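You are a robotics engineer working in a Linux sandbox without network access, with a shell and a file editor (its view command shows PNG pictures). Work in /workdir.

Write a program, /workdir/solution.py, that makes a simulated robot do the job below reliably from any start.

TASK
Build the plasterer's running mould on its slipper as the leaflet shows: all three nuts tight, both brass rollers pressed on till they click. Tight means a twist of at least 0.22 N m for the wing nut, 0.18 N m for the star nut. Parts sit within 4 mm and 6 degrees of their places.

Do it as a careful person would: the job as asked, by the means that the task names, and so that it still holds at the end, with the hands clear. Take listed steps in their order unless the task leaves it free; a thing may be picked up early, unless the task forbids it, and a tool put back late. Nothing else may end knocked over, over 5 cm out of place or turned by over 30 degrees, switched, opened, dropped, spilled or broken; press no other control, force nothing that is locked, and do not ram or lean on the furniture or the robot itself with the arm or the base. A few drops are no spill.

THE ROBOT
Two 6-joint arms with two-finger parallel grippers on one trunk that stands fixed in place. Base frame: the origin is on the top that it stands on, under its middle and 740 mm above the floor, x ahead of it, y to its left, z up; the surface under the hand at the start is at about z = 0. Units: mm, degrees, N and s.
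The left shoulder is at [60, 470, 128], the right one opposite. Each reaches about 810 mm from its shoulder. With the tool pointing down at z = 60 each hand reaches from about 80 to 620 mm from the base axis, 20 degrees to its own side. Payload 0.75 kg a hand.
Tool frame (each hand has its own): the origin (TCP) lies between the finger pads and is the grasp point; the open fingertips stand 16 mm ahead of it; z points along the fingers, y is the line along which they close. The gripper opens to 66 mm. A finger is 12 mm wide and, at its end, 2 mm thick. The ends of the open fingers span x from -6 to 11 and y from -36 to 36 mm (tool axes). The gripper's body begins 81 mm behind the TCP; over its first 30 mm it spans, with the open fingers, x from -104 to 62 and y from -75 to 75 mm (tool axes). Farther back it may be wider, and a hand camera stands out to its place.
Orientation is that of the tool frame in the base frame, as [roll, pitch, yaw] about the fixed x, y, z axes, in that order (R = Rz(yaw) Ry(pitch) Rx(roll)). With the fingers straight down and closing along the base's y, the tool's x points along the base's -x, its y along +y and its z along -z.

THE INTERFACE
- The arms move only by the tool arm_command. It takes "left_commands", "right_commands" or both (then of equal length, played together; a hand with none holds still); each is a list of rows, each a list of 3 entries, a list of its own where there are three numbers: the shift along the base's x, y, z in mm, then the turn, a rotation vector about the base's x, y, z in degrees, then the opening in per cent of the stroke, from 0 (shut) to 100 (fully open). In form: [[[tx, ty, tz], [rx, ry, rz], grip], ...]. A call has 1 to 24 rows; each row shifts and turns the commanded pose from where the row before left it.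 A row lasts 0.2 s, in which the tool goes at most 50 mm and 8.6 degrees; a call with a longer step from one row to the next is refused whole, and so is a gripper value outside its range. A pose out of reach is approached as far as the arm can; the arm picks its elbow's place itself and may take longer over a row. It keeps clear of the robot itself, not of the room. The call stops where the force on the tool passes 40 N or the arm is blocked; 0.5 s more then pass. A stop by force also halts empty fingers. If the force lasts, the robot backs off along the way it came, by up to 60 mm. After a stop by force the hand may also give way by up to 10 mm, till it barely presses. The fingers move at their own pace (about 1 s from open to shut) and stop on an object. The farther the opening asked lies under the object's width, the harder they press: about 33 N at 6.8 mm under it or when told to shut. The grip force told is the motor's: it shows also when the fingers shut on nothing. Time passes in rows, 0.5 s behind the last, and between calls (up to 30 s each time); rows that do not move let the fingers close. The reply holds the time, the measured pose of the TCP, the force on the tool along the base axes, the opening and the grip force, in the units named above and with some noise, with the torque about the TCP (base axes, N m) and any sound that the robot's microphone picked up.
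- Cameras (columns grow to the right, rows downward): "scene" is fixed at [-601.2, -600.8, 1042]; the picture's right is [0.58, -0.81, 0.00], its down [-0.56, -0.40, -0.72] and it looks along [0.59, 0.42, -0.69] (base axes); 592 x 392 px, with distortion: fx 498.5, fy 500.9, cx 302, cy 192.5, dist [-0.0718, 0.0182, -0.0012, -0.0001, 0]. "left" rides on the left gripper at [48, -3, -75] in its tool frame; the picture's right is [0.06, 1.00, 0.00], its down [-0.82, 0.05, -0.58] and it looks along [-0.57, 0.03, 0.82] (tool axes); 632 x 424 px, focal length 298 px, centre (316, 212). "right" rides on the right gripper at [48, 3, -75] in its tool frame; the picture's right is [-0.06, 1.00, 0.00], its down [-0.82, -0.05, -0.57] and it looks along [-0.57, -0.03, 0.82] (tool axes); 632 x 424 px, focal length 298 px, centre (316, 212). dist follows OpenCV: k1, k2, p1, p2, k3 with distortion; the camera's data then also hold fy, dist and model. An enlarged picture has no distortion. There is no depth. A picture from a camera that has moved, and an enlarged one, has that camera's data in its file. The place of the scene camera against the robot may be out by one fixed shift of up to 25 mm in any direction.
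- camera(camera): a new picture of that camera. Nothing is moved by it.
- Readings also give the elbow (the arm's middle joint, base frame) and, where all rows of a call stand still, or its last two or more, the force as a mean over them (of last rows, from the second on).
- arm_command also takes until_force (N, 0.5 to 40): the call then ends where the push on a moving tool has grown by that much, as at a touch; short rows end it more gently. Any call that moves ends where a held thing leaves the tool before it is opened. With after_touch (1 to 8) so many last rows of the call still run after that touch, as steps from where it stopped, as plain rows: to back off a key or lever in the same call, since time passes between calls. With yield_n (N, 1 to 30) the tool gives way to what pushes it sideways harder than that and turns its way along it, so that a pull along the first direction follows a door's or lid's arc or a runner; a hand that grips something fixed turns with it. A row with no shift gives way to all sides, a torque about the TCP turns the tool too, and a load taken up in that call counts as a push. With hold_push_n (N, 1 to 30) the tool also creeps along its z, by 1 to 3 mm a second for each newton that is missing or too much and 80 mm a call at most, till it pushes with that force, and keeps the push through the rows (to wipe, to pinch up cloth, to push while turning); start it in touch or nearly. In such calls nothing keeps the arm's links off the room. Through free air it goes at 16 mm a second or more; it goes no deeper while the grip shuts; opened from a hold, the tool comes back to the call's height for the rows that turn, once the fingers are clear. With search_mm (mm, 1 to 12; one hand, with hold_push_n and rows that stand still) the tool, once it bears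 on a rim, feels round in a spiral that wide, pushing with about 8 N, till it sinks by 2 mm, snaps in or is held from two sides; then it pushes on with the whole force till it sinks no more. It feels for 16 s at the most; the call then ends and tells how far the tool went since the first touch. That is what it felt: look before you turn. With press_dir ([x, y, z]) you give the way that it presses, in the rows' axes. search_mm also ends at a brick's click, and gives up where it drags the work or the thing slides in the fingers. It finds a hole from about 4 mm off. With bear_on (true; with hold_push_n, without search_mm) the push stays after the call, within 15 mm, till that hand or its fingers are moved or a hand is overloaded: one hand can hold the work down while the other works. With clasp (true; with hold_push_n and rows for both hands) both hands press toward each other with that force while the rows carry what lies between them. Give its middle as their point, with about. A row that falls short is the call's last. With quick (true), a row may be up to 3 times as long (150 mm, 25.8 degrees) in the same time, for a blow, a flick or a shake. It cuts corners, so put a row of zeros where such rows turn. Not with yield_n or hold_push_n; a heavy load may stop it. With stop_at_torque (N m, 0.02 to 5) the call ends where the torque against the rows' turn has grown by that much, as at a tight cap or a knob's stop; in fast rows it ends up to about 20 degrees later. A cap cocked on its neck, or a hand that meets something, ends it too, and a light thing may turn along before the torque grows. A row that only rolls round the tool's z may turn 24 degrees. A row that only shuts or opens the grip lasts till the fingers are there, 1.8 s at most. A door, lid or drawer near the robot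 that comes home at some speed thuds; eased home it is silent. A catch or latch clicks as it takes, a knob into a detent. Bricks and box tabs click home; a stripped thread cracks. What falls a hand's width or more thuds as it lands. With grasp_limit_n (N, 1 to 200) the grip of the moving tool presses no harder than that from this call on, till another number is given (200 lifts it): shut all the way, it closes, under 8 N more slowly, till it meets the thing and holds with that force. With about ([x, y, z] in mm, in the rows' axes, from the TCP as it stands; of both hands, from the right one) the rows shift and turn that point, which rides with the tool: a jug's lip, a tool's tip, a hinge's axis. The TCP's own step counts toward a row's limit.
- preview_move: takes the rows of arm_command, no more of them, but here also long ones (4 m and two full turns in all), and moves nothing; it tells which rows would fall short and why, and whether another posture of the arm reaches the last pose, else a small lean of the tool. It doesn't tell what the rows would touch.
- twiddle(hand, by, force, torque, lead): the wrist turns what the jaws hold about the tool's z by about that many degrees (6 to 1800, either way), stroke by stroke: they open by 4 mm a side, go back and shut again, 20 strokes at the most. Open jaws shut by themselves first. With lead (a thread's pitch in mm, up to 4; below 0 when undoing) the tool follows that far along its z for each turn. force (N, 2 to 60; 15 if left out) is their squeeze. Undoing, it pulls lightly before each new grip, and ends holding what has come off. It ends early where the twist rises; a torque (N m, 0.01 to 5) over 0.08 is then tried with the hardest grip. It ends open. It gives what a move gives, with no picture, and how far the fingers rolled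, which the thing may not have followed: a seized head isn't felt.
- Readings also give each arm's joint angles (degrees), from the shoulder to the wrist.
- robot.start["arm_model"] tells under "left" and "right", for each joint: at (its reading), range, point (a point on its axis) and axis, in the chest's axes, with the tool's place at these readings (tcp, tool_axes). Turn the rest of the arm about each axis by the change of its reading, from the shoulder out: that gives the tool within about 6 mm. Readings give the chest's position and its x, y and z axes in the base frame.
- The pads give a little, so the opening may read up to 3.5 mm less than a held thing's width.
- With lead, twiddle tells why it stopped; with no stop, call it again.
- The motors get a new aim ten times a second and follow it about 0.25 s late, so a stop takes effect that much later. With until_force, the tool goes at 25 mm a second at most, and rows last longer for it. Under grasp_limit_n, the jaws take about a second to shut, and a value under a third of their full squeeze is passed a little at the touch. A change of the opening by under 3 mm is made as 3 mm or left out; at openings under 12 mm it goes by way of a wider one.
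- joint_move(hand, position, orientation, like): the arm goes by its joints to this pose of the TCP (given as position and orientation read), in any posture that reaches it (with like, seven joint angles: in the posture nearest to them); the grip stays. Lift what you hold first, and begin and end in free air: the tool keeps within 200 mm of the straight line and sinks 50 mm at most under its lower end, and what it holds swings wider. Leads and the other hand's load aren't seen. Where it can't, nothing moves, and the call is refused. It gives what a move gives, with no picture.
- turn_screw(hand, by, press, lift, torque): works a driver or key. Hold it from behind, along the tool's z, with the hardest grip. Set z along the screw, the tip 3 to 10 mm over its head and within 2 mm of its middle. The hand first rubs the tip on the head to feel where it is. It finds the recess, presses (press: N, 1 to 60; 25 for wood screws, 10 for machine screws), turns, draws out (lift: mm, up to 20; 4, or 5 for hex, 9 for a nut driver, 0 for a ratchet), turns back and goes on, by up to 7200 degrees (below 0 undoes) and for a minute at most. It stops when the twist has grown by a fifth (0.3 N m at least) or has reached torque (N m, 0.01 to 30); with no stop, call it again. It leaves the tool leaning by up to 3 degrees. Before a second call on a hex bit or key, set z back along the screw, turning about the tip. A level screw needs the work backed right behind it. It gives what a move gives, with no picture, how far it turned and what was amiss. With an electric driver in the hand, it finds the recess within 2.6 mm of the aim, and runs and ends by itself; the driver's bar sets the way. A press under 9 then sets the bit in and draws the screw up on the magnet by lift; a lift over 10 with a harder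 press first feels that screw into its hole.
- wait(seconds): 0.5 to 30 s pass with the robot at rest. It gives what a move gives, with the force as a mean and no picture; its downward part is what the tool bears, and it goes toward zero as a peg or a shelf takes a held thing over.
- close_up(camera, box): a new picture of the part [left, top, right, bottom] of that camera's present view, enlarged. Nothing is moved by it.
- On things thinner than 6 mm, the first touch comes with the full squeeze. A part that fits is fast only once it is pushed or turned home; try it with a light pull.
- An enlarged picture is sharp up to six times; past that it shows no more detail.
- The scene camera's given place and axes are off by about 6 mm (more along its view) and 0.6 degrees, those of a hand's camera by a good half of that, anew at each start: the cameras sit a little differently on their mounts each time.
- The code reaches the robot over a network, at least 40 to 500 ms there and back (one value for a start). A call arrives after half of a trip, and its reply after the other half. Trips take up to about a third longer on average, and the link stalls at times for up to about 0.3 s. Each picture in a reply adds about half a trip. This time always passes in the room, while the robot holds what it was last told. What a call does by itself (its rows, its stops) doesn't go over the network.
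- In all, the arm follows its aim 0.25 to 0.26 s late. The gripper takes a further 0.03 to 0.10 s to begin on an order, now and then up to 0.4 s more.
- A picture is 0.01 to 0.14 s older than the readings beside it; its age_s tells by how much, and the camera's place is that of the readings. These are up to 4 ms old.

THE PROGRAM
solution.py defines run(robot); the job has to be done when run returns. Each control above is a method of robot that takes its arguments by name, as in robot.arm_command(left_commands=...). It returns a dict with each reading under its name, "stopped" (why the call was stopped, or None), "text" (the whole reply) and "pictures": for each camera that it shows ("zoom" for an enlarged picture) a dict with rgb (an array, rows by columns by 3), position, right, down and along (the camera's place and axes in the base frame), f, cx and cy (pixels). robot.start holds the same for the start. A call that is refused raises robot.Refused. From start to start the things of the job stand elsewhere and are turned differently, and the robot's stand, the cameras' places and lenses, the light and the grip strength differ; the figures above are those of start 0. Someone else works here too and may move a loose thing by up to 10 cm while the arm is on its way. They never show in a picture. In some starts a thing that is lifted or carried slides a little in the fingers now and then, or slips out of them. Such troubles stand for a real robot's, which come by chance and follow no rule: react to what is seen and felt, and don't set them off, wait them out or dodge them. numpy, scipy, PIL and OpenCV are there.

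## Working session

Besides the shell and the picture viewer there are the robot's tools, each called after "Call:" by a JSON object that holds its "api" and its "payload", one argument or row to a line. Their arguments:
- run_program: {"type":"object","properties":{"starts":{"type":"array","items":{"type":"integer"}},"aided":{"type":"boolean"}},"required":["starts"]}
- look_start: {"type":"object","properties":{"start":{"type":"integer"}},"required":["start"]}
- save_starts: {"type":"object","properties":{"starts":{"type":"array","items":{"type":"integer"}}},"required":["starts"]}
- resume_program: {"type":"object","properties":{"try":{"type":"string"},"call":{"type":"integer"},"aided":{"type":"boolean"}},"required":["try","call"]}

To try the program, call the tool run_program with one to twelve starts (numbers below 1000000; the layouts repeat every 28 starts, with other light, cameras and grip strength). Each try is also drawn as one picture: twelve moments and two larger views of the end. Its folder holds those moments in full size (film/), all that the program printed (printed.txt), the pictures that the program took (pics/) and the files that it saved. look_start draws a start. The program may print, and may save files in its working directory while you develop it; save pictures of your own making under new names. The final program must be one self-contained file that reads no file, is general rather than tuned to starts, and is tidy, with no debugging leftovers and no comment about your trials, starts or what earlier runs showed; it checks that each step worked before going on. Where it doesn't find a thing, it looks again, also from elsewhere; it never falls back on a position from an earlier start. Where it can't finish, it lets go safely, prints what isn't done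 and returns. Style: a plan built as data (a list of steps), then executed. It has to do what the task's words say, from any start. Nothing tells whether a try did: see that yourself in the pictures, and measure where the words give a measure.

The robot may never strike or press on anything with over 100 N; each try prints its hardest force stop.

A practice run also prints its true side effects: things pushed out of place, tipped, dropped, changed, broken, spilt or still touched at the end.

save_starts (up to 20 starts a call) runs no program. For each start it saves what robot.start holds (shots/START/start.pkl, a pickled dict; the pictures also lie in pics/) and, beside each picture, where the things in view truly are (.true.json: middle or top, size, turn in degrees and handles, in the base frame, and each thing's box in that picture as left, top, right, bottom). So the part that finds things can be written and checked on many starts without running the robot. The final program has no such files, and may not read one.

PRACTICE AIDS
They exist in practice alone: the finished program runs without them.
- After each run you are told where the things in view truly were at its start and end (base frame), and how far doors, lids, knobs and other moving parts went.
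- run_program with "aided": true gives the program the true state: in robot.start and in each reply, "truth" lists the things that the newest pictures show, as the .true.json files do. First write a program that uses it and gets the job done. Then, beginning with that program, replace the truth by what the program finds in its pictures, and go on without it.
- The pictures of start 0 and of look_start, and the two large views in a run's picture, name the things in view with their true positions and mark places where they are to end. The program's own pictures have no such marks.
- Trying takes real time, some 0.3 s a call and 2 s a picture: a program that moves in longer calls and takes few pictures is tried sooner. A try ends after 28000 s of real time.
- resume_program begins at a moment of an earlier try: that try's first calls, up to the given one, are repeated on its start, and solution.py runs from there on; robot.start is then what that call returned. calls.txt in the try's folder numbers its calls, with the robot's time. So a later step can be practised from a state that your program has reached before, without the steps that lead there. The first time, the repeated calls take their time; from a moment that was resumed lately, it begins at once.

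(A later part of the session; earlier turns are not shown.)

```bash
cd /workdir && cat src/a_geom.py src/b_shapes.py
```

```text
from collections import namedtuple
from itertools import groupby
from operator import itemgetter

import cv2
import numpy as np
from scipy.linalg import block_diag
from scipy.spatial.transform import Rotation

X, Y, Z = np.eye(3)
first = itemgetter(0)


# ---------------------------------------------------------------- geometry

def turn(vector):
    """Rotation matrix of a rotation vector in degrees."""
    return cv2.Rodrigues(np.radians(np.array(vector, float)))[0]


def turn_of(matrix):
    """Rotation vector in degrees of a rotation matrix."""
    return Rotation.from_matrix(matrix).as_rotvec(degrees=True)


def pose(place=(0, 0, 0), axes=None):
    T = np.eye(4)
    T[:3, 3] = place
    if axes is not None:
        T[:3, :3] = axes
    return T


def flat(x, y, z=0.0, heading=0.0):
    """An upright pose."""
    return pose((x, y, z), turn(Z * heading))


def inv(T):
    return pose(-T[:3, :3].T @ T[:3, 3], T[:3, :3].T)


def at(T, points):
    return np.asarray(points, float) @ T[:3, :3].T + T[:3, 3]


def moved(T, shift):
    return pose(T[:3, 3] + shift, T[:3, :3])


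def nudge(step):
    """The pose of six numbers: a shift in mm and a turn in degrees."""
    return pose(step[:3], turn(step[3:]))


def step_of(T):
    return np.r_[T[:3, 3], turn_of(T[:3, :3])]


def blend(A, B, share):
    return pose(A[:3, 3] + share * (B[:3, 3] - A[:3, 3]),
                turn(share * turn_of(B[:3, :3] @ A[:3, :3].T)) @ A[:3, :3])


def norm(v):
    return float(np.linalg.norm(v))


def unit(v):
    return v / np.maximum(np.linalg.norm(v, axis=-1, keepdims=True), 1e-9)


def wrap(angle, period=360.0):
    return (angle + period / 2) % period - period / 2


def bearing(v):
    return float(np.degrees(np.arctan2(v[1], v[0])))


def heading_of(T):
    return bearing(T[:3, 1]) - 90


def tilt_of(T):
    return float(np.degrees(np.arccos(np.clip(abs(T[2, 2]), 0, 1))))


def downward(heading, lean=0.0, roll=0.0):
    """Tool axes with the fingers down and the camera looking along the heading.
    A positive lean swings the fingertips back, towards the camera's side."""
    return turn(Z * heading) @ turn(X * roll) @ turn(Y * (lean + 180))


def twists(T):
    """Base-frame twists (about the origin, in radians) of the six small steps of a frame."""
    R = T[:3, :3]
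    G = np.zeros((6, 6))
    G[:3, :3] = R
    G[3:, 3:] = np.radians(R)
    G[:3, 3:] = np.cross(T[:3, 3], G[3:, 3:].T).T
    return G


# ---------------------------------------------------------------- the arms' kinematics

UPPER_ARM = np.array([60.0, 0.0, 300.0])
FOREARM, HAND_LENGTH = 300.0, 199.7
JOINT_LOW = np.array([-76.4, -98.0, 20.0, -170.0, 8.0, -171.0])
JOINT_HIGH = np.array([76.4, 66.0, 174.0, 170.0, 123.0, 171.0])


def forward(shoulder, q):
    """The tool's pose, and each joint's point and axis."""
    R1 = turn(Z * q[0])
    elbow = shoulder + R1 @ turn(Y * q[1]) @ UPPER_ARM
    R3 = R1 @ turn(Y * (q[1] + q[2] - 90))
    wrist = elbow + R3[:, 0] * FOREARM
    R5 = R3 @ turn(X * q[3]) @ turn(Y * q[4])
    T = pose(wrist + R5[:, 0] * HAND_LENGTH, R5 @ turn(X * q[5]) @ turn(Y * 90))
    points = np.array([shoulder, shoulder, elbow, wrist, wrist, wrist])
    axes = np.array([Z, R1[:, 1], R1[:, 1], R3[:, 0], R5[:, 1], R5[:, 0]])
    return T, points, axes


def inverse(shoulder, T):
    """The joint angles of a tool pose; out of reach, the arm is stretched towards it."""
    w = T[:3, 3] - T[:3, 2] * HAND_LENGTH - shoulder
    swing, far, upper = bearing(w), norm(w), norm(UPPER_ARM)
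    inner = np.degrees(np.arccos(np.clip((upper ** 2 + far ** 2 - FOREARM ** 2) / (2 * upper * far), -1, 1)))
    bend = np.degrees(np.arccos(np.clip((far ** 2 - upper ** 2 - FOREARM ** 2) / (2 * upper * FOREARM), -1, 1)))
    crank = bearing(UPPER_ARM[[2, 0]])
    lift, elbow = bearing((w[2], norm(w[:2]))) - inner - crank, bend + crank
    M = (turn(Z * swing) @ turn(Y * (lift + elbow - 90))).T @ T[:3, :3] @ turn(Y * -90)
    pitch = np.degrees(np.arccos(np.clip(M[0, 0], -1, 1)))
    return np.array([swing, lift, elbow, bearing((-M[2, 0], M[1, 0])), pitch, bearing((M[0, 2], M[0, 1]))])


def joint_room(q):
    """Degrees left to the nearest joint limit."""
    return float(min((q - JOINT_LOW).min(), (JOINT_HIGH - q).min()))


# ---------------------------------------------------------------- the things' shapes

BENCH, WOOD, PALE, STEEL, ZINC, GREEN, BRASS, BLACK, HOLE, ROBOT, PAPER, GLINT = range(12)
BLUNT, SHARP, LIDS = range(3)


class Solid:
    """A convex solid between two rings of corners. It shows no edges, all, or only those of its lids."""

    def __init__(self, low, high, stuff, sharp=SHARP):
        low, high = np.array(low, float), np.array(high, float)
        n = len(low)
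        self.corners = np.vstack([low, high])
        self.stuff, self.sharp = stuff, sharp
        self.middle = self.corners.mean(0)
        self.low, self.high = self.corners.min(0), self.corners.max(0)
        self.radius = np.linalg.norm(self.corners - self.middle, axis=1).max()
        low2, high2 = np.roll(low, -1, 0), np.roll(high, -1, 0)
        normals = unit(np.vstack([np.cross(low, low2).sum(0), np.cross(high, high2).sum(0),
                                  np.cross(high2 - low, high - low2)]))
        spots = np.vstack([low.mean(0), high.mean(0), (low + low2 + high + high2) / 4])
        self.normals = normals * np.sign(((spots - self.middle) * normals).sum(1))[:, None]
        self.offsets = (self.normals * spots).sum(1)
        i = np.arange(n)
        j = (i + 1) % n
        self.ends = np.vstack([np.c_[i, j], np.c_[i + n, j + n], np.c_[j, j + n]])
        self.faces = np.vstack([np.c_[0 * i, i + 2], np.c_[0 * i + 1, i + 2], np.c_[i + 2, j + 2]])
        self.creased = (self.normals[self.faces[:, 0]] * self.normals[self.faces[:, 1]]).sum(1) < 0.6

    def hit(self, eye, rays):
        """How far along each ray it is met (inf where missed), and on which face."""
        towards = rays @ self.normals.T
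        towards[np.abs(towards) < 1e-9] = 1e-9
        t = (self.offsets - self.normals @ eye) / towards
        entering = np.where(towards < 0, t, -np.inf)
        face, near = entering.argmax(1), entering.max(1)
        met = (near < np.where(towards > 0, t, np.inf).min(1)) & (near > 0)
        return np.where(met, near, np.inf), face


def prism(outline, axis, low, high, stuff, sharp=SHARP):
    return Solid(np.insert(np.array(outline, float), axis, low, 1),
                 np.insert(np.array(outline, float), axis, high, 1), stuff, sharp)


def box(xs, ys, zs, stuff, sharp=SHARP):
    return prism([(xs[0], ys[0]), (xs[1], ys[0]), (xs[1], ys[1]), (xs[0], ys[1])], 2, *zs, stuff, sharp)


def post(x, y, zs, radius, stuff, top_radius=None, sides=20, sharp=SHARP):
    a = np.arange(sides) * 2 * np.pi / sides
    ring = np.c_[np.cos(a), np.sin(a), 0 * a] * (1 + 3.3 / sides ** 2)
    return Solid(ring * radius + (x, y, zs[0]), ring * (top_radius or radius) + (x, y, zs[1]), stuff, sharp)


def disc(x, y, z, radius, stuff=HOLE):
    """A patch on a face: a dark hole, or bare metal that glints."""
    return post(x, y, (z - 0.02, z + 0.02), radius, stuff, sharp=LIDS)


def pin(x, y, zs, radius, stuff, chamfer=1.3):
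    neck = zs[1] - chamfer
    return [post(x, y, (zs[0], neck), radius, stuff, sharp=BLUNT),
            post(x, y, (neck, zs[1]), radius, stuff, radius - chamfer, sharp=BLUNT),
            disc(x, y, zs[1], radius - chamfer, GLINT if stuff == STEEL else stuff)]


def profile(levels, back, ys, stuff):
    """A plate with a straight back edge; levels are (z, x) points up its moulded front edge."""
    return [prism([(x0, z0), (back, z0), (back, z1), (x1, z1)], 1, *ys, stuff)
            for (z0, x0), (z1, x1) in zip(levels, levels[1:]) if z1 > z0]


def slipper_shape(L=140, W=58, H=22, mx=25.4, my=9.4, mc=0, sx=42, sy=107, sr=4, sh=53, dy=43.8, dr=4, dh=38, px=-50,
                  py=115, pr=4, ph=34.5):
    solids = [box((-W, W), (-L, L), (0, H), WOOD), box((mc - mx, mc + mx), (-my, my), (H - 0.02, H + 0.02), HOLE, LIDS)]
    for s in (1, -1):
        solids += pin(sx, s * sy, (H, sh), sr, STEEL, 0.95) + pin(sx, s * dy, (H, dh), dr, PALE)
        solids += pin(px, s * py, (H, ph), pr, STEEL)
    return solids


def stock_shape(L=55, T=9, H=124.5, sx=12, sr=3.0, sh=140, tx=25, td=18, a=17.2, b=-36, c=27.5, d=82.3, e=102.3):
    levels = [(0, -L), (a, -L), (a, b), (c, b), (29, -26), (36, -14), (48, -5), (61, -1), (d, 0), (d, -14),
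              (93, -17), (101, -27), (e, -37), (e, -L), (H, -L)]
    return (profile(levels, L, (-T, T), WOOD) + [box((-tx, tx), (-T, T), (2 - td, 0), WOOD), box((2 - tx, tx - 2), (2 - T, T - 2), (-td, 2 - td), WOOD, BLUNT)]
            + pin(sx, 0, (H, sh), sr, STEEL, 0.9))


def template_shape(f=-55, k=26, y0=-12, y1=-9.5, z0=0, H=126, tb=-30, th=149, fx=-4, fy=9, hx=12, hr=4, d=79.7, e=99.5,
                   ft=2.5):
    levels = [(z0, f), (16, f), (16, -40), (26, -40), (28, -28), (34, -17), (46, -8), (60, -4), (d, -3), (d, -17),
              (91, -21), (98, -29), (e, -39), (e, f), (H, f)]
    return (profile(levels, k, (y0, y1), ZINC) + [box((f, tb), (y0, y1), (H, th), ZINC),
            box((fx, k), (y1, fy), (H - ft, H), ZINC), disc(hx, 0, H, hr)])


def brace_shape(L=56, W=14, F=11.6, T=7.9, H=95, U=42.5, a=-15.6, b=3.6, c=68, d=94.9, h1=22.1, h2=-41.1, hr=4.5):
    return [box((-W, W), (-L, L), (0, F), WOOD), box((-T, T), (U, L), (F, H), WOOD),
            prism([(a, F), (b, F), (U, c), (U, d)], 0, -T, T, WOOD), disc(0, h1, F, hr), disc(0, h2, F, hr)]


def washer_shape(r=11.25, h=5, hr=5.0):
    return [post(0, 0, (0, h), r, STEEL, sides=24, sharp=LIDS), disc(0, 0, h, hr, GLINT), disc(0, 0, 0, hr, GLINT)]


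def wing_shape(r=7.5, rb=7.5, h=11.2, hr=4.0, t=1.8, w=20.6, top=22.5, a=13, b=18.5, c=18.2, d=14.4, e=21.9, f=3, g=11.2, w2=20.6):
    outline = np.array([(6.5, f), (w2, d), (w, c), (b, top), (a, e), (6.5, g)])
    return [post(0, 0, (0, h), rb, STEEL, r, sides=24), disc(0, 0, h, hr, GLINT)] + [
        prism(outline * (s, 1), 0, -t, t, STEEL) for s in (1, -1)]


def star_shape(r=7.5, h=17.4, top=27.5, c=11.25, l=5.75, core=14.35):
    lobes = [post(c * np.cos(a), c * np.sin(a), (h, top), l, BLACK, sides=14) for a in np.radians(np.arange(0, 360, 60))]
    return lobes + [post(0, 0, (0, h), r, BLACK), post(0, 0, (h, top), core, BLACK)]


def roller_shape(r=12, h=15.5, top=18, tr=5):
    return [post(0, 0, (0, h), r, BRASS, sides=28), post(0, 0, (h, top), r, BRASS, tr, sides=28)]


def tray_shape(W=60, L=75, H=8, px=-28, py=40, pr=7.5, ph=18, qr=3, qh=24):
    solids = [box((-W, W), (-L, L), (0, H), GREEN)]
    for s in (1, -1):
        solids += [post(px, s * py, (H, ph), pr, GREEN, sharp=BLUNT)] + pin(px, s * py, (ph, qh), qr, STEEL)
    return solids


def socket_shape():
    """The block that the stock stands in, in the stock's frame."""
    return [box((-60, 60), (-30, 30), (-22, 0), GREEN)]


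def hanger_shape():
    """The stand that the template hangs on, in the template's frame."""
    return [box((-30, 50), (-30, 30), (-14, -6), GREEN), box((-60, 32.6), (-22, -6), (-14, -1.5), GREEN),
            box((-4, 26), (-9, 9), (-6, 123.5), GREEN)] + pin(12, 0, (123.5, 133), 2.7, STEEL)


def leaflet_shape():
    return [prism([(-96, 0), (-93, 0), (60, 263), (57, 265)], 1, -210, 210, PAPER),
            prism([(-93, 0), (96, 0), (60, 263)], 1, -205, 205, PAPER, BLUNT)]


def trunk_shape():
    solids = [post(0, 0, (0, 80), 48, ROBOT, sides=12, sharp=BLUNT), post(-8, 0, (80, 700), 28, ROBOT, sides=8, sharp=BLUNT)]
    for y in (470, -470):
        solids += [post(60, y, (0, 14), 104, ROBOT, sides=8, sharp=BLUNT),
                   post(60, y, (14, 150), 58, ROBOT, sides=12, sharp=BLUNT),
                   box((-125, 0), (y - 45, y + 45), (0, 75), ROBOT, BLUNT)]
    return solids


def finger_shape(opening):
    """Both fingers in the tool's frame."""
    solids = []
    for side in (1, -1):
        rings = [[(x, side * (opening / 2 + y), z) for x, y in ((x0, y0), (x1, y0), (x1, y1), (x0, y1))]
                 for x0, x1, y0, y1, z in ((-1.84, 8.15, 0, 1.37, 15.5), (-20.2, 18.35, 5.1, 23.5, -35),
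                                           (-24, 27, 4, 27, -43), (-28, 30, 4, 28, -58), (-22, 22, 4, 24, -78))]
        solids += [Solid(a, b, ROBOT, BLUNT if k else SHARP) for k, (a, b) in enumerate(zip(rings, rings[1:]))]
    return solids


HAND = [box((-30, 30), (-75, 75), (-104, -78), ROBOT, BLUNT), box((28, 63), (-18, 18), (-100, -66), ROBOT, BLUNT),
        prism([(-30, -112), (-72, -92), (-104, -104), (-98, -142), (-30, -140)], 1, -24, 24, ROBOT, BLUNT),
        box((-30, 30), (-30, 30), (-225, -104), ROBOT, BLUNT)]
LINK = [box((-25, 320), (-27, 27), (-27, 27), ROBOT, BLUNT)]


def skin(solids, spacing):
    """Points all over the surfaces of some solids."""
    def divide(a, b):
        return np.linspace(a, b, int(np.linalg.norm(b - a, axis=-1).max() / spacing) + 2)

    points = []
    for solid in solids:
        rings = solid.corners.reshape(2, -1, 3)
        rims = np.concatenate([divide(rings[:, k - 1], rings[:, k])[1:] for k in range(rings.shape[1])])
        middles = rings.mean(1)
        points += [divide(rims[:, 0], rims[:, 1])] + [divide(rims[:, k], 0 * rims[:, k] + middles[k]) for k in (0, 1)]
    points = np.vstack([p.reshape(-1, 3) for p in points])
    return points[np.unique(np.floor(points / (0.5 * spacing)), axis=0, return_index=True)[1]]


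def gaps(points, bodies, within):
    """Each point's distance from the nearest of some (solids, pose) bodies, as far as it is within that much."""
    gap = np.full(len(points), float(within))
    for solids, T in bodies:
        local = (points - T[:3, 3]) @ T[:3, :3]
        low, high = np.array([solid.low for solid in solids]), np.array([solid.high for solid in solids])
        close = np.flatnonzero(((local > low.min(0) - within) & (local < high.max(0) + within)).all(1))
        if not len(close):
            continue
        local = local[close]
        for k in np.flatnonzero(((local.max(0) > low - within) & (local.min(0) < high + within)).all(1)):
            boxed = np.sqrt((np.maximum(np.maximum(low[k] - local, local - high[k]), 0) ** 2).sum(1))
            near = np.flatnonzero(boxed < within)
            if len(near) and solids[k].stuff not in (HOLE, GLINT):
                planes = (local[near] @ solids[k].normals.T - solids[k].offsets).max(1)
                gap[close[near]] = np.minimum(gap[close[near]], np.where(planes > 0, np.maximum(planes, boxed[near]), planes))
    return gap
```

```bash
cd /workdir && cat src/c_sight.py src/d_belief.py
```

```text
# ---------------------------------------------------------------- seeing

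class Picture:
    """A picture with its lens. The camera's axes are right, down and along."""

    def __init__(self, data):
        self.rgb = np.ascontiguousarray(data["rgb"])
        self.f = float(data["f"])
        self.centre = np.array([data["cx"], data["cy"]], float) - 0.5
        self.size = np.array(self.rgb.shape[1::-1])
        axes = Rotation.from_matrix(np.array([data["right"], data["down"], data["along"]]).T).as_matrix()
        self.told = pose(data["position"], axes)
        self.smooth = cv2.GaussianBlur(self.rgb.astype(np.float32), (0, 0), 0.6)

    def project(self, camera, points):
        p = at(inv(camera), points)
        return self.centre + self.f * p[..., :2] / np.maximum(p[..., 2:], 1.0), p[..., 2]

    def rays(self, camera, pixels):
        """Base-frame rays, each one unit deep."""
        d = (np.asarray(pixels, float) - self.centre) / self.f
        return np.concatenate([d, np.ones_like(d[..., :1])], -1) @ camera[:3, :3].T

    def on_level(self, camera, pixels, z):
        rays = self.rays(camera, pixels)
        return camera[:3, 3] + rays * ((z - camera[2, 3]) / np.minimum(rays[..., 2:], -1e-3))

    def holds(self, pixels, margin=0):
        return ((pixels >= margin) & (pixels <= self.size - 1 - margin)).all(-1)


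def sample(image, pixels):
    pixels = pixels.astype(np.float32)
    return cv2.remap(image, pixels[..., 0], pixels[..., 1], cv2.INTER_LINEAR, borderMode=cv2.BORDER_REPLICATE)


def cast(bodies, eye, rays):
    """What each ray meets first among (solids, pose) bodies: depth, body, stuff and face normal."""
    depth = np.full(len(rays), np.inf)
    which = np.full(len(rays), -1)
    stuff = np.full(len(rays), BENCH)
    normal = np.tile(Z, (len(rays), 1))
    for k, (solids, T) in enumerate(bodies):
        local, start = rays @ T[:3, :3], at(inv(T), eye)
        directions = unit(local)
        for solid in solids if len(rays) else ():
            away = solid.middle - start
            slack = away @ away - solid.radius ** 2
            near = np.flatnonzero(directions @ away > np.sqrt(slack)) if slack > 0 else np.arange(len(rays))
            if len(near):
                t, face = solid.hit(start, local[near])
                nearer = t < depth[near] - 1e-4
                near = near[nearer]
                depth[near], which[near], stuff[near] = t[nearer], k, solid.stuff
                normal[near] = solid.normals[face[nearer]] @ T[:3, :3].T
    return depth, which, stuff, normal


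class Outline:
    """Points on the edges that a body should show among others, with the stuffs on their near and far sides."""

    def __init__(self, picture, camera, body, others, spacing=4.0):
        eye, found, (solids, T) = camera[:3, 3], [np.zeros((0, 6))], body
        start = at(inv(T), eye)
        for solid in solids:
            front = (solid.normals @ start > solid.offsets)[solid.faces]
            shown = (front[:, 0] != front[:, 1]) | (front[:, 0] & solid.creased)
            edges = np.flatnonzero(front[:, 0] & (solid.faces[:, 0] < 2) if solid.sharp == LIDS else shown)
            if solid.sharp == BLUNT or not len(edges):
                continue
            ends = at(T, solid.corners)[solid.ends[edges]]
            pixels, depth = picture.project(camera, ends)
            length = np.minimum(np.linalg.norm(pixels[:, 1] - pixels[:, 0], axis=1), 1500) * (depth.max(1) > 15)
            counts = np.diff(np.r_[0, np.floor(np.cumsum(length) / spacing + 0.5)]).astype(int)
            e = np.repeat(np.arange(len(edges)), counts)
            share = (np.arange(len(e)) - np.repeat(np.cumsum(counts) - counts, counts) + 0.5) / counts[e]
            along = ends[e, 1] - ends[e, 0]
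            found.append(np.c_[ends[e, 0] + share[:, None] * along, unit(along)])
        found = np.vstack(found)
        found = found[at(inv(camera), found[:, :3])[:, 2] > 15]
        found = found[picture.holds(picture.project(camera, found[:, :3])[0], 4)]
        points, n = found[:, :3], len(found)
        pixels, depth = picture.project(camera, points)
        tangent = unit(picture.project(camera, points + 0.1 * found[:, 3:6])[0] - pixels)
        across = tangent[:, ::-1] * (1, -1)
        probes = pixels + np.array([0, -0.7, 0.7, -2.5, 2.5, -5, 5])[:, None, None] * across
        far, _, stuff, normal = (a.reshape(7, n, *a.shape[1:]) for a in
                                 cast([body] + others, eye, picture.rays(camera, probes.reshape(-1, 2))))
        plain = (stuff[1] == stuff[3]) & (stuff[2] == stuff[4])
        same = (stuff[1] == stuff[2]) & (((normal[1] * normal[2]).sum(1) > 0.6) | np.isin(stuff[1], (BLACK, BRASS, ROBOT)))
        keep = (far[0] > depth - 0.6) & plain & ~same & ((stuff != ROBOT).all(0) | (solids[0].stuff == ROBOT))
        swap = (far[2] < far[1])[keep, None]
        self.points, self.pixels, self.depth = points[keep], pixels[keep], depth[keep]
        self.across = np.where(swap, -across[keep], across[keep])
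        self.stuff = np.where(swap, stuff[2:0:-1, keep].T, stuff[1:3, keep].T)


# Typical log(red / green), log(blue / green) and log brightness of each stuff.
TINTS = np.array([[0.17, -0.38, 5.1], [0.52, -0.43, 4.5], [0.3, -0.4, 4.9], [0.03, -0.05, 4.8], [0.03, -0.05, 4.5],
                  [-0.2, -0.22, 4.5], [0.35, -1.1, 4.7], [0.05, -0.03, 3.4], [0.2, -0.2, 3.2], [0.05, -0.1, 2.8],
                  [0.04, -0.1, 5.3], [0.03, -0.05, 4.8]])
SURE_SHADE = np.isin(np.arange(len(TINTS)), (BLACK, HOLE, ROBOT))


def tints(rgb):
    logs = np.log(rgb + 8.0)
    return np.stack([logs[..., 0] - logs[..., 1], logs[..., 2] - logs[..., 1], np.log(rgb.mean(-1) + 12.0)], -1)


def edge_merit(near, far, stuff):
    """How well the tints on both sides of an edge (points by trials by 3) suit the stuffs there; 0 to 1.
    A thing's own tint with its shadow beyond suits as well, and steel may mirror any colour."""
    change, expected = far - near, TINTS[stuff[:, 1]] - TINTS[stuff[:, 0]]
    shaded = SURE_SHADE[stuff].any(1)
    colour = expected[:, :2] * ~shaded[:, None]
    size = np.linalg.norm(colour, axis=1)
    hue = (change[..., :2] * unit(colour)[:, None]).sum(-1) / np.clip(0.36 * size, 0.07, 0.2)[:, None]
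    shade = np.where(shaded[:, None], change[..., 2] * np.sign(expected[:, 2:]) / 0.6, np.abs(change[..., 2]) / 0.3)
    share = np.where(size > 0.12, 0.65, 0.0)[:, None]
    likeness = np.exp(-((near[..., :2] - TINTS[stuff[:, :1], :2]) ** 2).sum(-1) / 0.06) * ~shaded[:, None]
    shadow = likeness * np.tanh(-change[..., 2] / 0.4)
    mirror = 0.6 * (stuff[:, :1] == STEEL) * np.tanh(np.abs(change[..., 2]) / 0.5)
    return np.maximum(np.maximum(share * np.tanh(hue) + (1 - share) * np.tanh(shade), shadow), mirror)


def edge_profiles(picture, outline, reach):
    """Merit and steepness at half-pixel steps across each outline point."""
    steps = np.arange(-2 * reach - 5, 2 * reach + 6) / 2
    spots = outline.pixels[:, None] + steps[None, :, None] * outline.across[:, None]
    along = (outline.across[:, ::-1] * (1, -1))[:, None]
    rgb = sum(sample(picture.smooth, spots + k * along) for k in (-1.2, 0, 1.2)) / 3
    tint, colour = tints(rgb), rgb - rgb.mean(2, keepdims=True)
    near, far = np.dstack([tint[:, :-10, :2], tint[:, 2:-8, 2]]), np.dstack([tint[:, 10:, :2], tint[:, 8:-2, 2]])
    slopes = np.dstack([rgb[:, 6:-4] - rgb[:, 4:-6], colour[:, 8:-2] - colour[:, 2:-8]])
    return steps[5:-5], edge_merit(near, far, outline.stuff) * picture.holds(spots[:, 5:-5], 1), np.linalg.norm(slopes, axis=2)


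def find_edges(picture, outline, reach):
    """How far across each outline point its edge lies, in pixels, and how clear that edge is."""
    steps, merit, steep = edge_profiles(picture, outline, reach)
    peak = (steep[:, 1:-1] >= steep[:, :-2]) & (steep[:, 1:-1] > steep[:, 2:])
    rating = merit[:, 1:-1] * peak * np.tanh(steep[:, 1:-1] / 12) * (steep[:, 1:-1] / steep.max(1, keepdims=True).clip(1)) ** 0.3
    best = (rating * (1 - 0.4 * (steps[1:-1] / reach) ** 2)).argmax(1)
    rows = np.arange(len(best))
    a, b, c = (steep[rows, best + k] for k in range(3))
    return steps[best + 1] + 0.25 * (a - c) / np.minimum(a - 2 * b + c, -1e-6).clip(None, -np.abs(a - c) / 2), rating[rows, best]


def pixel_rows(picture, camera, points):
    """How each point's column and row change with each base-frame twist of its body."""
    p = at(inv(camera), points)
    g = (np.eye(3)[:2] - (p[:, :2] / p[:, 2:])[:, :, None] * Z) * (picture.f / p[:, 2, None, None]) @ camera[:3, :3].T
    return np.concatenate([g, np.cross(points[:, None], g)], 2)


def edge_rows(picture, camera, points, across):
    return np.einsum("ni,nij->nj", across, pixel_rows(picture, camera, points))


def seek(picture, outline, spread, rng, tries=1500):
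    """The best match of an outline whose pixels move by spread @ z, for z of unit variance: an annealed search."""
    chosen = rng.permutation(len(outline.pixels))[:220]
    pixels, across, stuff = outline.pixels[chosen, None], outline.across[chosen, None], outline.stuff[chosen]
    _, sizes, ways = np.linalg.svd(spread[chosen].reshape(2 * len(chosen), -1), full_matrices=False)
    sizes = sizes / np.sqrt(len(chosen))
    ways, sizes = ways[sizes > 0.3][:9], sizes[sizes > 0.3][:9]
    if not len(sizes):
        return np.zeros(spread.shape[2])
    basis = spread[chosen] @ ways.T
    z = rng.normal(size=(2 * tries, len(sizes))) * 1.15
    z[0] = 0
    gaps = np.geomspace(max(sizes[0] / 3.5, 2.0), 1.3, 6)
    for gap in gaps:
        tint = tints(cv2.GaussianBlur(picture.smooth, (0, 0), 0.45 * gap))
        spots = pixels + (basis @ z.T).transpose(0, 2, 1)
        merit = edge_merit(sample(tint, spots - gap * across), sample(tint, spots + gap * across), stuff)
        score = np.where(picture.holds(spots), merit, 0.3).mean(0) - 0.004 * (z ** 2).sum(1)
        best = z[np.argsort(-score)[:tries // 25]]
        jitter = np.minimum(0.8 * gap / sizes, 0.7) * rng.uniform(0.15, 1, (tries, 1))
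        z = np.vstack([best, best[rng.integers(len(best), size=tries)] + rng.normal(size=(tries, len(sizes))) * jitter])
    return best[0] @ ways


Match = namedtuple("Match", "step weight pull quality count")


def match(picture, camera, body, others, spread, rng):
    """Fit a body to a picture's edges, by a step from its pose that has the covariance spread beforehand.
    Gives that step, the information (weight and pull) that the edges hold about it, and the share of them that was seen."""
    solids, T = body
    step, root, prior = np.zeros(6), np.linalg.cholesky(spread), np.linalg.inv(spread)

    def outline(spacing):
        return Outline(picture, camera, (solids, T @ nudge(step)), others, spacing)

    edges = outline(6.0)
    if len(edges.points) < 8:
        return None
    scale = picture.f / np.median(edges.depth)
    spacing = np.clip(len(edges.points) / 40, 2.5, 12)
    for share in (1.0, 0.3):
        swing = pixel_rows(picture, camera, edges.points) @ twists(T @ nudge(step)) @ root * share
        if len(swing) >= 8 and np.sqrt((swing ** 2).sum((1, 2)).mean()) > 2.0:
            step = step + share * root @ seek(picture, edges, swing, rng)
            edges = outline(spacing)
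    blur = np.hypot(0.45, 0.12 * scale)
    for reach in (7, 5, 4, 3.5):
        edges = outline(spacing)
        if len(edges.points) < 12:
            return None
        offsets, clear = find_edges(picture, edges, int(np.ceil(reach * blur)))
        rows = edge_rows(picture, camera, edges.points, edges.across) @ twists(T @ nudge(step))
        change = np.zeros(6)
        for width in (0.7 * reach, 0.5 * reach, 0.4 * reach):
            misses = (offsets - rows @ change) / blur
            weights = clear / (1 + (misses / width) ** 2) ** 2 / blur ** 2 * min(1, 40 / len(rows))
            weight = rows.T @ (rows * weights[:, None])
            change = np.linalg.solve(weight + prior, rows.T @ (weights * offsets) - prior @ step)
        step = step + change
    telling = np.where((edges.stuff[:, 0] == edges.stuff[:, 1]) | (edges.stuff == GLINT).any(1), 0.3, 1.0)
    quality = float(np.average((clear > 0.25) & (np.abs(misses) < 2), weights=telling))
    return Match(step, weight, (weight + prior) @ step, quality, telling.sum())


# ---------------------------------------------------------------- what is known

class Belief:
    """One Gaussian estimate of the arms' errors, the cameras' mounts and the things' poses."""

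    def __init__(self):
        self.cov, self.members = np.zeros((0, 0)), []

    def enrol(self, member, spreads):
        self.members.append(member)
        self.cov = block_diag(self.cov, np.diag(np.square(spreads)))
        return slice(len(self.cov) - len(spreads), len(self.cov))

    def between(self, body, frame):
        """How the unknowns move a body against a frame, as steps in the body's own axes."""
        return np.linalg.solve(twists(body.pose), body.rows() - (0 if frame is None else frame.rows()))

    def spread(self, body, frame, play=(0.12, 0.12, 0.12, 0.06, 0.06, 0.06)):
        rows = self.between(body, frame)
        return rows @ self.cov @ rows.T + np.diag(np.square(play))

    def learn(self, body, frame, spread, found):
        """Take in a match of the body against the frame, in rounds, since the step may be a large one."""
        rows = self.between(body, frame)
        play = spread - rows @ self.cov @ rows.T
        step = (spread - play) @ np.linalg.solve(np.eye(6) + found.weight @ spread, found.pull)
        wanted = inv(frame.pose) @ body.pose @ nudge(step)
        miss = step + play @ np.linalg.solve(np.eye(6) + found.weight @ spread, found.pull)
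        for _ in range(3):
            change = self.cov @ rows.T @ np.linalg.solve(rows @ self.cov @ rows.T + play, miss)
            for member in self.members:
                member.correct(change[member.slots])
            rows, miss = self.between(body, frame), step_of(inv(body.pose) @ frame.pose @ wanted)
        lever = self.cov @ rows.T
        self.cov -= lever @ np.linalg.solve(np.eye(6) + found.weight @ (rows @ lever + play), found.weight) @ lever.T
        self.cov = (self.cov + self.cov.T) / 2


class Body:
    """Solids that rest on the bench (no parent), on another body or in a hand."""

    def __init__(self, belief, name, solids):
        self.belief, self.name, self.solids = belief, name, solids
        self.parent, self.local, self.placed = None, np.eye(4), False
        self.slots = belief.enrol(self, np.zeros(6))

    @property
    def known(self):
        return self.placed and getattr(self.parent, "known", True)

    @property
    def pose(self):
        return self.local if self.parent is None else self.parent.pose @ self.local

    @property
    def shape(self):
        return self.solids, self.pose

    def rows(self):
        rows = np.zeros((6, len(self.belief.cov))) if self.parent is None else self.parent.rows()
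        rows[:, self.slots] += twists(self.pose)
        return rows

    def correct(self, step):
        """Go by a screw motion, and leave the doubt about the pose as it was for the parent."""
        change = pose(turn(step[3:] / 2) @ step[:3], turn(step[3:]))
        self.local = self.local @ change
        carry, cov = np.linalg.solve(twists(change), twists(np.eye(4))), self.belief.cov
        cov[self.slots] = carry @ cov[self.slots]
        cov[:, self.slots] = cov[:, self.slots] @ carry.T

    def put(self, parent, T, spreads, frame=None):
        """Start afresh from this pose, unsure by the spreads along and about a frame's axes."""
        self.parent, self.placed = parent, True
        self.local = T if parent is None else inv(parent.pose) @ T
        self.belief.cov[self.slots] = self.belief.cov[:, self.slots] = 0
        self.loosen(spreads, frame)

    def lose(self):
        """Keep its pose only as a hint of where to look for it."""
        self.put(None, self.pose, np.zeros(6))
        self.placed = False

    def loosen(self, spreads, frame=None):
        root = np.diag(np.array(spreads, float))
        if frame is not None:
            root = np.linalg.solve(twists(self.pose), twists(frame) @ root)
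        self.belief.cov[self.slots, self.slots] += root @ root.T
```

```bash
cd /workdir && cat src/e_arm.py src/f_cell.py
```

```text
# ---------------------------------------------------------------- an arm

class Trouble(Exception):
    """A step didn't go as planned; the things named with it have to be found anew."""

    def __init__(self, text, *lost):
        super().__init__(text)
        self.lost = lost


OPEN = 66.1
JOINT_ERROR = (1.0, 1.0, 1.0, 2.5, 2.5, 2.5)
BASE_ERROR = (4.0, 3.0, 1.5)
DRIFT = np.array([0.8, 0.8, 0.8, 0.2, 0.2, 0.2])
STIFFNESS = np.array([43.0, 265.0, 227.0, 10.4, 37.0, 10.4])
MOUNT_ERROR = (3.5, 3.5, 3.5, 0.35, 0.35, 0.35)
HAND_SKIN, LINK_SKIN = skin(HAND, 12), skin(LINK, 24)
FINGER_SKIN = np.vstack([skin(finger_shape(8)[0::4], 4.5), skin(finger_shape(8), 10)])


def finger_skin(opening):
    return FINGER_SKIN + np.outer(np.sign(FINGER_SKIN[:, 1]), Y) * (opening - 8) / 2


def give(q):
    """How far each joint's aim lies off its reading by gravity, and how much more either way by friction."""
    forearm = np.sin(np.radians(q[1] + q[2]))
    sag = -np.array([0, 0.97 * np.sin(np.radians(q[1] + 31)) + 0.33 * forearm, 0.39 * forearm, 0, 0, 0])
    return sag, np.array([0.16, 0.11 + 0.64 * abs(sag[1]), 0.48, 0.13, 0.19, 0.14])


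def reading(reply, side):
    axes = Rotation.from_euler("xyz", reply[side + "_orientation"], degrees=True).as_matrix()
    return pose(reply[side + "_position"], axes)


class Arm:
    """An arm: where it truly is for its readings, and how to get it somewhere in spite of its friction."""

    def __init__(self, cell, side):
        self.cell, self.side, self.belief = cell, side, cell.belief
        self.sign = 1 if side == "left" else -1
        self.shoulder = np.array([60.0, 470.0 * self.sign, 128.0])
        self.errors = np.zeros(15)
        self.slots = self.belief.enrol(self, np.r_[JOINT_ERROR, BASE_ERROR, DRIFT])
        start = cell.robot.start
        self.read = reading(start, side)
        self.q = inverse(self.shoulder, self.read)
        self.aim = inverse(self.shoulder, pose(self.read[:3, 3] + 5 * Z, downward(0)))
        self.doubt = np.full(6, 0.05)
        self.opening = self.grip = OPEN
        self.load, self.clamp, self.short = None, 0.0, False
        self.fingers = Body(self.belief, "fingers", finger_shape(OPEN))
        self.fingers.put(self, self.pose, np.zeros(6))
        self.view = Picture(start["pictures"][side])
        self.mount = inv(self.read) @ self.view.told
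        self.camera = Body(self.belief, "camera", [])
        self.camera.put(self, self.pose @ self.mount, MOUNT_ERROR)

    def chain(self, q):
        T, points, axes = forward(self.shoulder + self.errors[6:9], q + self.errors[:6])
        return T @ nudge(self.errors[9:]), points, axes

    @property
    def pose(self):
        return self.chain(self.q)[0]

    def joints(self, T):
        """The readings at which the tool truly has this pose."""
        return inverse(self.shoulder + self.errors[6:9], T @ inv(nudge(self.errors[9:]))) - self.errors[:6]

    def rows(self):
        T, points, axes = self.chain(self.q)
        rows = np.zeros((6, len(self.belief.cov)))
        rows[:, self.slots] = np.c_[np.radians(np.c_[np.cross(points, axes), axes].T), np.eye(6)[:, :3], twists(T)]
        return rows

    def correct(self, step):
        self.errors += step

    def links(self, q):
        """The poses of the tool, the forearm and the upper arm."""
        T, points, axes = self.chain(q)
        poses = [T]
        for a, b in ((points[2], points[3]), (points[1], points[2])):
            poses.append(pose(a, np.c_[unit(b - a), axes[1], np.cross(unit(b - a), axes[1])]))
        return poses

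    def spare(self, q, opening):
        """How far the hand stays outside the zone that the robot keeps clear round its own shoulder."""
        T = forward(self.shoulder, q)[0]
        if norm(T[:2, 3] - self.shoulder[:2]) > 330:
            return 100.0
        points = at(T, np.vstack([finger_skin(opening), HAND_SKIN]))
        out = np.linalg.norm(points[:, :2] - self.shoulder[:2], axis=1)
        return float(np.hypot(out, 1.33 * (points[:, 2] - 47).clip(0)).min() - 109)

    def shapes(self):
        tool, forearm, upper = self.links(self.q)
        return [(self.fingers.solids, tool), (HAND, tool), (LINK, forearm), (LINK, upper)]

    def note(self, read, opening=None):
        """Take a new reading. What was learnt of the error near the last pose fades with the way gone."""
        step = step_of(inv(self.read) @ read)
        keep = np.exp(-norm(step[:3]) / 500 - norm(step[3:]) / 150)
        drift = slice(self.slots.stop - 6, self.slots.stop)
        self.errors[9:] *= keep
        self.belief.cov[drift] *= keep
        self.belief.cov[:, drift] *= keep
        self.belief.cov[drift, drift] += np.diag(DRIFT ** 2 * (1 - keep ** 2))
        self.read, self.q = read, inverse(self.shoulder, read)
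        if opening is not None and opening != self.opening:
            self.opening, self.fingers.solids = opening, finger_shape(opening)

    def snap(self, box=None):
        robot = self.cell.robot
        reply = robot.camera(camera=self.side) if box is None else robot.close_up(camera=self.side, box=box)
        picture = Picture(reply["pictures"][self.side if box is None else "zoom"])
        self.note(picture.told @ inv(self.mount))
        return picture

    def send(self, rows, **options):
        """Play (shift, turn) rows at the present grip; gives the last reply."""
        share = float(np.clip(100 * self.grip / OPEN, 0, 100))
        rows = [[[float(v) for v in shift], [float(v) for v in spin], share] for shift, spin in rows]
        for done in range(0, len(rows), 24):
            reply = self.cell.call("arm_command", **{self.side + "_commands": rows[done:done + 24]}, **options)
            if reply["stopped"]:
                break
        self.short = "out of reach" in reply["text"]
        for arm in self.cell.arms if reply["stopped"] else [self] * self.short:
            arm.aim, arm.doubt = arm.q + give(arm.q)[0] * (not reply["stopped"]), np.full(6, 0.5)
        if self.load is not None and (self.opening < 0.6 * self.clamp - 1 or "left the tool" in str(reply["stopped"])):
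            thing, self.load = self.load, None
            raise Trouble("the %s slipped out of the fingers" % thing.name, thing)
        return reply

    def pause(self, rows=1, **options):
        return self.send([(np.zeros(3), np.zeros(3))] * rows, **options)

    def set_grip(self, width, **options):
        self.grip = width
        return self.pause(**options)

    def strain(self, force, point):
        """The degrees by which each joint's aim has to lead for a force at a point of the tool's frame."""
        T, points, axes = self.chain(self.q)
        return np.degrees(np.cross(axes, at(T, point) - points) @ force / 1000 / STIFFNESS)

    def follow(self, path, pace=30.0, free=True, push=np.zeros(6), **options):
        """Go through joint readings, leading each joint by its sag, its friction and a push.
        A free move shows where the robot's aim really lies."""
        last, aims, way = self.q, [self.aim], np.zeros(6)
        for q in path:
            going = np.abs(q - last) > 0.05
            way = np.where(going, np.sign(q - last), way)
            last = np.where(going, q, last)
            sag, play = give(q)
            aims.append(q + sag + way * (play - 0.04) + push)
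        poses = [forward(self.shoulder, aims[0])[0]]
        for a, b in zip(aims, aims[1:]):
            count = int(np.abs(b - a).max() > 0.005)
            new = []
            while count:
                new = [forward(self.shoulder, a + (b - a) * k / count)[0] for k in range(1, count + 1)]
                steps = np.array([step_of(inv(A) @ B) for A, B in zip(poses[-1:] + new, new)])
                excess = max(np.linalg.norm(steps[:, :3], axis=1).max() / pace, np.linalg.norm(steps[:, 3:], axis=1).max() / 8.3)
                if excess <= 1:
                    break
                count = int(count * excess) + 1
            poses += new
        self.aim = aims[-1]
        before = poses[max(len(poses) - 2, 0)]
        easing = (0.55, 0.87) if norm(before[:3, 3] - poses[-1][:3, 3]) > 14 else ()
        poses = (poses[:-1] or poses) + [blend(before, poses[-1], share) for share in easing] + poses[-1:]
        reply = self.send([(B[:3, 3] - A[:3, 3], turn_of(B[:3, :3] @ A[:3, :3].T)) for A, B in zip(poses, poses[1:])], **options)
        self.doubt += 0.001 + 0.0003 * np.abs(aims[-1] - aims[0]).max()
        if free and not reply["stopped"] and not self.short:
            miss = self.q - path[-1]
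            gain = self.doubt / (self.doubt + 0.035) * ((way != 0) | (np.abs(miss) > 0.15))
            self.aim = self.aim + gain * np.clip(miss, -2, 2)
            self.doubt = self.doubt * (1 - gain) + 0.1 * miss ** 2 * (np.abs(miss) > 0.5)
        return reply

    def bear(self, force, point=(3.15, 0, 15.5)):
        """Push with a force from where the hand stands; with none, it stands easy."""
        lead = self.strain(np.array(force, float), point)
        lead += np.clip(4 * lead, -1, 1) * give(self.q)[1]
        return self.follow([self.q], free=False, push=lead)

    def roll(self, by, rate=23.0, **options):
        """Turn the hand round its own axis by the last joint alone."""
        count, axis = int(abs(by) / rate) + 1, forward(self.shoulder, self.aim)[0][:3, 2]
        self.aim = self.aim + np.eye(6)[5] * by
        return self.send([(np.zeros(3), axis * by / count)] * count, **options)

    def straight(self, T, spacing=8.0):
        """Joint readings along the straight way to a pose."""
        start = self.pose
        step = step_of(inv(start) @ T)
        count = int(max(norm(step[:3]) / spacing, norm(step[3:]) / 6)) + 1
        return [np.clip(self.joints(blend(start, T, k / count)), JOINT_LOW, JOINT_HIGH) for k in range(1, count + 1)]

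    def line(self, T, pace=12.0, **options):
        return self.follow(self.straight(T, 0.8 * pace), pace + 8, **options)

    def settle(self, T, within=0.8, point=(0, 0, 8), tries=8):
        """Ease a point of the tool's frame to where the pose has it; tells whether it got there."""
        for left in range(tries, -1, -1):
            miss = at(T, point) - at(self.pose, point)
            if norm(miss * (1, 1, 0.6)) < within and norm(turn_of(T[:3, :3] @ self.pose[:3, :3].T)) < 0.5 + within:
                return True
            if left:
                self.line(T)
        return False


# ---------------------------------------------------------------- the work cell

SHAPES = {"slipper": slipper_shape(), "stock": stock_shape(), "template": template_shape(), "brace": brace_shape(),
          "washer": washer_shape(), "wing nut": wing_shape(), "star nut": star_shape(), "roller": roller_shape(),
          "tray": tray_shape(), "socket": socket_shape(), "hanger": hanger_shape(), "leaflet": leaflet_shape()}
SKINS = {kind: skin(solids, 30 if kind == "leaflet" else 7) for kind, solids in SHAPES.items()}
PAIRED = ("brace", "washer", "wing nut", "roller")
SIZE_ERROR = 0.4
TRUNK = (trunk_shape(), np.eye(4))


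class Cell:
    """The robot among the things: looking at them, and moving between them without touching any."""

    def __init__(self, robot):
        self.robot, self.belief, self.rng = robot, Belief(), np.random.default_rng(0)
        self.left, self.right = self.arms = Arm(self, "left"), Arm(self, "right")
        self.things = [Body(self.belief, kind, solids) for kind, solids in SHAPES.items()
                       for _ in range(2 if kind in PAIRED else 1)]
        for arm in self.arms:
            self.fit(arm.view, arm, arm.fingers)

    def all(self, kind):
        return [thing for thing in self.things if thing.name == kind]

    def one(self, kind):
        return self.all(kind)[0]

    def other(self, arm):
        return self.right if arm is self.left else self.left

    def call(self, control, **arguments):
        reply = getattr(self.robot, control)(**arguments)
        for arm in self.arms:
            arm.note(reading(reply, arm.side), reply[arm.side + "_opening"])
        return reply

    def around(self, arm, *skip):
        """The shapes of all that is in an arm's way."""
        return ([thing.shape for thing in self.things if thing.known and thing not in skip]
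                + self.other(arm).shapes() + [TRUNK])

    def landmarks(self, thing):
        """The larger things near a thing, which show where a camera is."""
        return [body for body in self.things if body.name in ("slipper", "tray", "stock", "brace")
                and body is not thing and body.known and not isinstance(body.parent, Arm)
                and norm(body.pose[:3, 3] - thing.pose[:3, 3]) < 200]

    # ---- looking

    def measure(self, picture, arm, thing, slack=np.zeros(6), hint=np.zeros((6, 6)), more=()):
        """Match a thing, and more solids with it, in a picture; a hint is information that narrows the search."""
        others = self.around(arm, thing) + ([] if thing is arm.fingers else [arm.fingers.shape])
        sight = at(inv(thing.pose), arm.camera.pose[:3, 3]) * SIZE_ERROR / np.ptp(SKINS.get(thing.name, [0, 400]), axis=0).max()
        spread = self.belief.spread(thing, arm.camera) + np.diag(np.square(slack))
        spread[:3, :3] += np.outer(sight, sight)
        narrowed = np.linalg.inv(np.linalg.inv(spread) + hint)
        return match(picture, arm.camera.pose, (thing.solids + list(more), thing.pose), others, narrowed, self.rng), spread

    def fit(self, picture, arm, thing, slack=None):
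        """Learn a thing's pose from a picture. True if it is seen, False if it is missed, None if it is out of sight.
        With a slack it is also looked for that much farther off."""
        found, spread = self.measure(picture, arm, thing)
        if found is None or found.count < 15:
            return None
        surprise = found.step @ np.linalg.solve(spread, found.step)
        good = found.quality >= 0.6 and surprise < min(6 + found.count / 8, 20)
        if slack is not None and (not good or found.quality < 0.8):
            wider, wide = self.measure(picture, arm, thing, np.array(slack, float))
            if wider is not None and wider.count >= 15 and wider.quality >= max(0.6, found.quality + 0.12 * good):
                thing.loosen(slack)
                found, spread, good = wider, wide, True
        if good:
            self.belief.learn(thing, arm.camera, spread, found)
        return good

    def frame(self, arm, points):
        """The box of a hand camera's view round some points; None where enlarging would gain little."""
        p = at(inv(arm.camera.pose), points)
        size = arm.view.size.astype(float)
        pixels = arm.view.project(arm.camera.pose, points)[0]
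        share = max((np.ptp(pixels, axis=0) / size).max() * 1.25, arm.view.f / np.median(p[:, 2]) / 5.5, 1 / 6)
        if share > 0.8 or p[:, 2].min() < 20:
            return None
        middle = np.clip((pixels.min(0) + pixels.max(0)) / 2, size * share / 2, size * (1 - share / 2))
        return [int(v) for v in np.r_[middle - size * share / 2, middle + size * share / 2]]

    def look(self, arm, things, points=None, slacks={}):
        """Take a picture, enlarged round the points if given, and fit the things in it in turn."""
        picture = arm.snap(None if points is None else self.frame(arm, points))
        return {thing: self.fit(picture, arm, thing, slacks.get(thing)) for thing in things if thing.known}

    # ---- keeping clear

    def room(self, arm, path, obstacles, opening=None, load=None, within=25.0, floor=0.0):
        """The least gaps that an arm keeps along joint readings: that of fingers and load, and that of the rest."""
        opening = arm.opening if opening is None else opening
        tips = np.vstack([finger_skin(opening)] + ([] if load is None else [load]))
        poses = [arm.links(q) for q in path]
        groups = (np.vstack([at(p[0], tips) for p in poses]),
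                  np.vstack([at(p[0], HAND_SKIN) for p in poses] + [at(p[1], LINK_SKIN) for p in poses]))
        fingers, rest = (min(gaps(points, obstacles, within).min(), points[:, 2].min() - floor) for points in groups)
        return np.array([fingers, min(rest, 9 + min(arm.spare(q, opening) for q in path))])

    def sweep(self, arm, a, b):
        count = int(np.abs((b - a) * (9, 9, 6, 5, 5, 2)).sum() / 14) + 2
        return np.linspace(a, b, count)

    def raised(self, arm, q):
        """Ways of getting higher from a posture: straight up, or by the shoulder alone."""
        T, ways = arm.chain(q)[0], [(0.0, q)]
        for rise in (25, 50, 80, 115, 155, 200, 260):
            up = arm.joints(moved(T, Z * rise))
            if joint_room(up) > -0.1 and np.abs(up - q).max() < 75:
                ways.append((rise, up))
            swung = q - np.eye(6)[1] * np.degrees(rise / max(norm(T[:2, 3] - arm.shoulder[:2]), 200))
            if joint_room(swung) > -0.1:
                ways.append((1.3 * rise + 10, swung))
        return ways

    def route(self, arm, goal):
        """Joint readings that lead to the goal clear of everything, as low as can be; None if there are none."""
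        obstacles = self.around(arm, arm.load)
        load = None if arm.load is None else at(arm.load.local, SKINS[arm.load.name])
        start = np.clip(arm.q, JOINT_LOW, JOINT_HIGH)
        wanted = np.array([14.0, 16.0])
        ends = [np.minimum(self.room(arm, [q], obstacles, load=load) - 1.5, wanted) for q in (start, goal)]
        known = {}

        def clear(a, b, least):
            key = (a.tobytes(), b.tobytes(), least.tobytes())
            if key not in known:
                steps = self.sweep(arm, a, b)
                known[key] = all((self.room(arm, steps[k::4], obstacles, load=load, within=16) >= least).all()
                                 for k in (2, 0, 1, 3) if len(steps) > k)
            return known[key]

        pairs = sorted(((ra + rb, a, b) for ra, a in self.raised(arm, start) for rb, b in self.raised(arm, goal)),
                       key=lambda pair: pair[0])
        for margin in (wanted, 0.4 * wanted):
            for rise, a, b in pairs:
                least = np.minimum(margin, np.minimum(ends[0] if a is start else margin, ends[1] if b is goal else margin))
                if norm((b - a) * (9, 9, 6, 5, 5, 2)) > 90:
                    least = np.maximum(least, 0.6 * margin)
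                if clear(start, a, np.minimum(ends[0], margin)) and clear(b, goal, np.minimum(ends[1], margin)) and clear(a, b, least):
                    return [a, b, goal]
        for _ in range(150):
            _, a, b = pairs[self.rng.integers(len(pairs))]
            via = np.clip((a + b) / 2 + self.rng.normal(size=6) * (15, 15, 20, 25, 25, 25) - (0, 12, 0, 0, 0, 0), JOINT_LOW, JOINT_HIGH)
            least = np.minimum(0.5 * wanted, np.minimum(*ends))
            if all(clear(p, q, least) for p, q in ((start, a), (b, goal), (a, via), (via, b))):
                return [a, via, b, goal]
        return None

    def travel(self, arm, T):
        goal = np.clip(arm.joints(T), JOINT_LOW, JOINT_HIGH)
        path = self.route(arm, goal)
        if path is None and not self.parked(self.other(arm)):
            self.park(self.other(arm))
            path = self.route(arm, goal)
        if path is None:
            raise Trouble("the %s arm has no clear way" % arm.side)
        reply = arm.follow(path)
        if reply["stopped"] or norm(arm.pose[:3, 3] - T[:3, 3]) > 25:
            near = [thing for thing in self.things if thing.name in PAIRED + ("star nut",) and thing.known
                    and thing.parent is None and norm((thing.pose - arm.pose)[:3, 3]) < 150]
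            raise Trouble("the %s arm was held up on its way" % arm.side, *near)

    def home(self, arm):
        return pose((330, 400 * arm.sign, 300), downward(-30 * arm.sign))

    def parked(self, arm):
        return norm(arm.pose[:3, 3] - self.home(arm)[:3, 3]) < 40

    def park(self, arm):
        if not self.parked(arm):
            path = self.route(arm, arm.joints(self.home(arm)))
            if path is None:
                raise Trouble("the %s arm can't get out of the way" % arm.side)
            arm.follow(path)

    def reaches(self, arm, T):
        """Whether the robot itself finds a pose clear of its own body, with a little to spare."""
        q = arm.joints(T)
        if arm.spare(q, arm.opening) > 18:
            return True
        sag, play = give(q)
        aim = q + sag + play * np.sign(q - arm.joints(moved(T, Z * 5)))
        poses = [forward(arm.shoulder, a)[0] for a in np.linspace(arm.aim, aim, 5)]
        poses[-1] = moved(poses[-1], unit((arm.shoulder - poses[-1][:3, 3]) * (1, 1, 0)) * 1.5)
        rows = [[[float(v) for v in B[:3, 3] - A[:3, 3]], [float(v) for v in turn_of(B[:3, :3] @ A[:3, :3].T)], 100.0]
                for A, B in zip(poses, poses[1:])]
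        return "4" not in self.robot.preview_move(**{arm.side + "_commands": rows})["text"].split("(")[0]

    def viewpoints(self, arm, points, distance, slopes=(25, 40, 55, 70, 85), liking=lambda ray: 0.0):
        """Tool poses from which a hand's camera sees some points, the best first."""
        points = np.atleast_2d(points)
        middle, obstacles, rated = points.mean(0), self.around(arm, arm.load), []
        for heading in range(0, 360, 15):
            for slope in slopes:
                ray = turn(Z * heading) @ turn(Y * slope) @ X
                for far in (distance, 1.3 * distance):
                    for axes, cost in ((downward(heading, slope - 55), 0.0), (downward(heading + 180, 125 - slope), 0.3)):
                        T = pose(middle - far * ray - axes @ arm.camera.local[:3, 3], axes)
                        q = arm.joints(T)
                        if joint_room(q) > 1 and q[2] > 30 and T[2, 3] > 35:
                            cost += far / distance + np.abs(q - arm.q).max() / 300 + abs(q[3]) / 150 - liking(ray)
                            rated.append((cost, len(rated), T, q))
        best = []
        for cost, _, T, q in sorted(rated)[:90]:
            eye = at(T, arm.camera.local[:3, 3])
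            depth = cast(obstacles + [(arm.fingers.solids, T)], eye, unit(points - eye))[0]
            hidden = (depth < np.linalg.norm(points - eye, axis=1) - 14).mean()
            if hidden < 0.7 and self.room(arm, [q], obstacles).min() >= 20:
                best.append((cost + 4 * hidden, len(best), T))
            if len(best) >= 12:
                break
        return [T for _, _, T in sorted(best)]

    def go_and_see(self, arm, points, distance, **wishes):
        for T in self.viewpoints(arm, points, distance, **wishes)[:4]:
            if self.route(arm, arm.joints(T)) is not None and self.reaches(arm, T):
                self.travel(arm, T)
                arm.pause(2)
                return True
        return False
```

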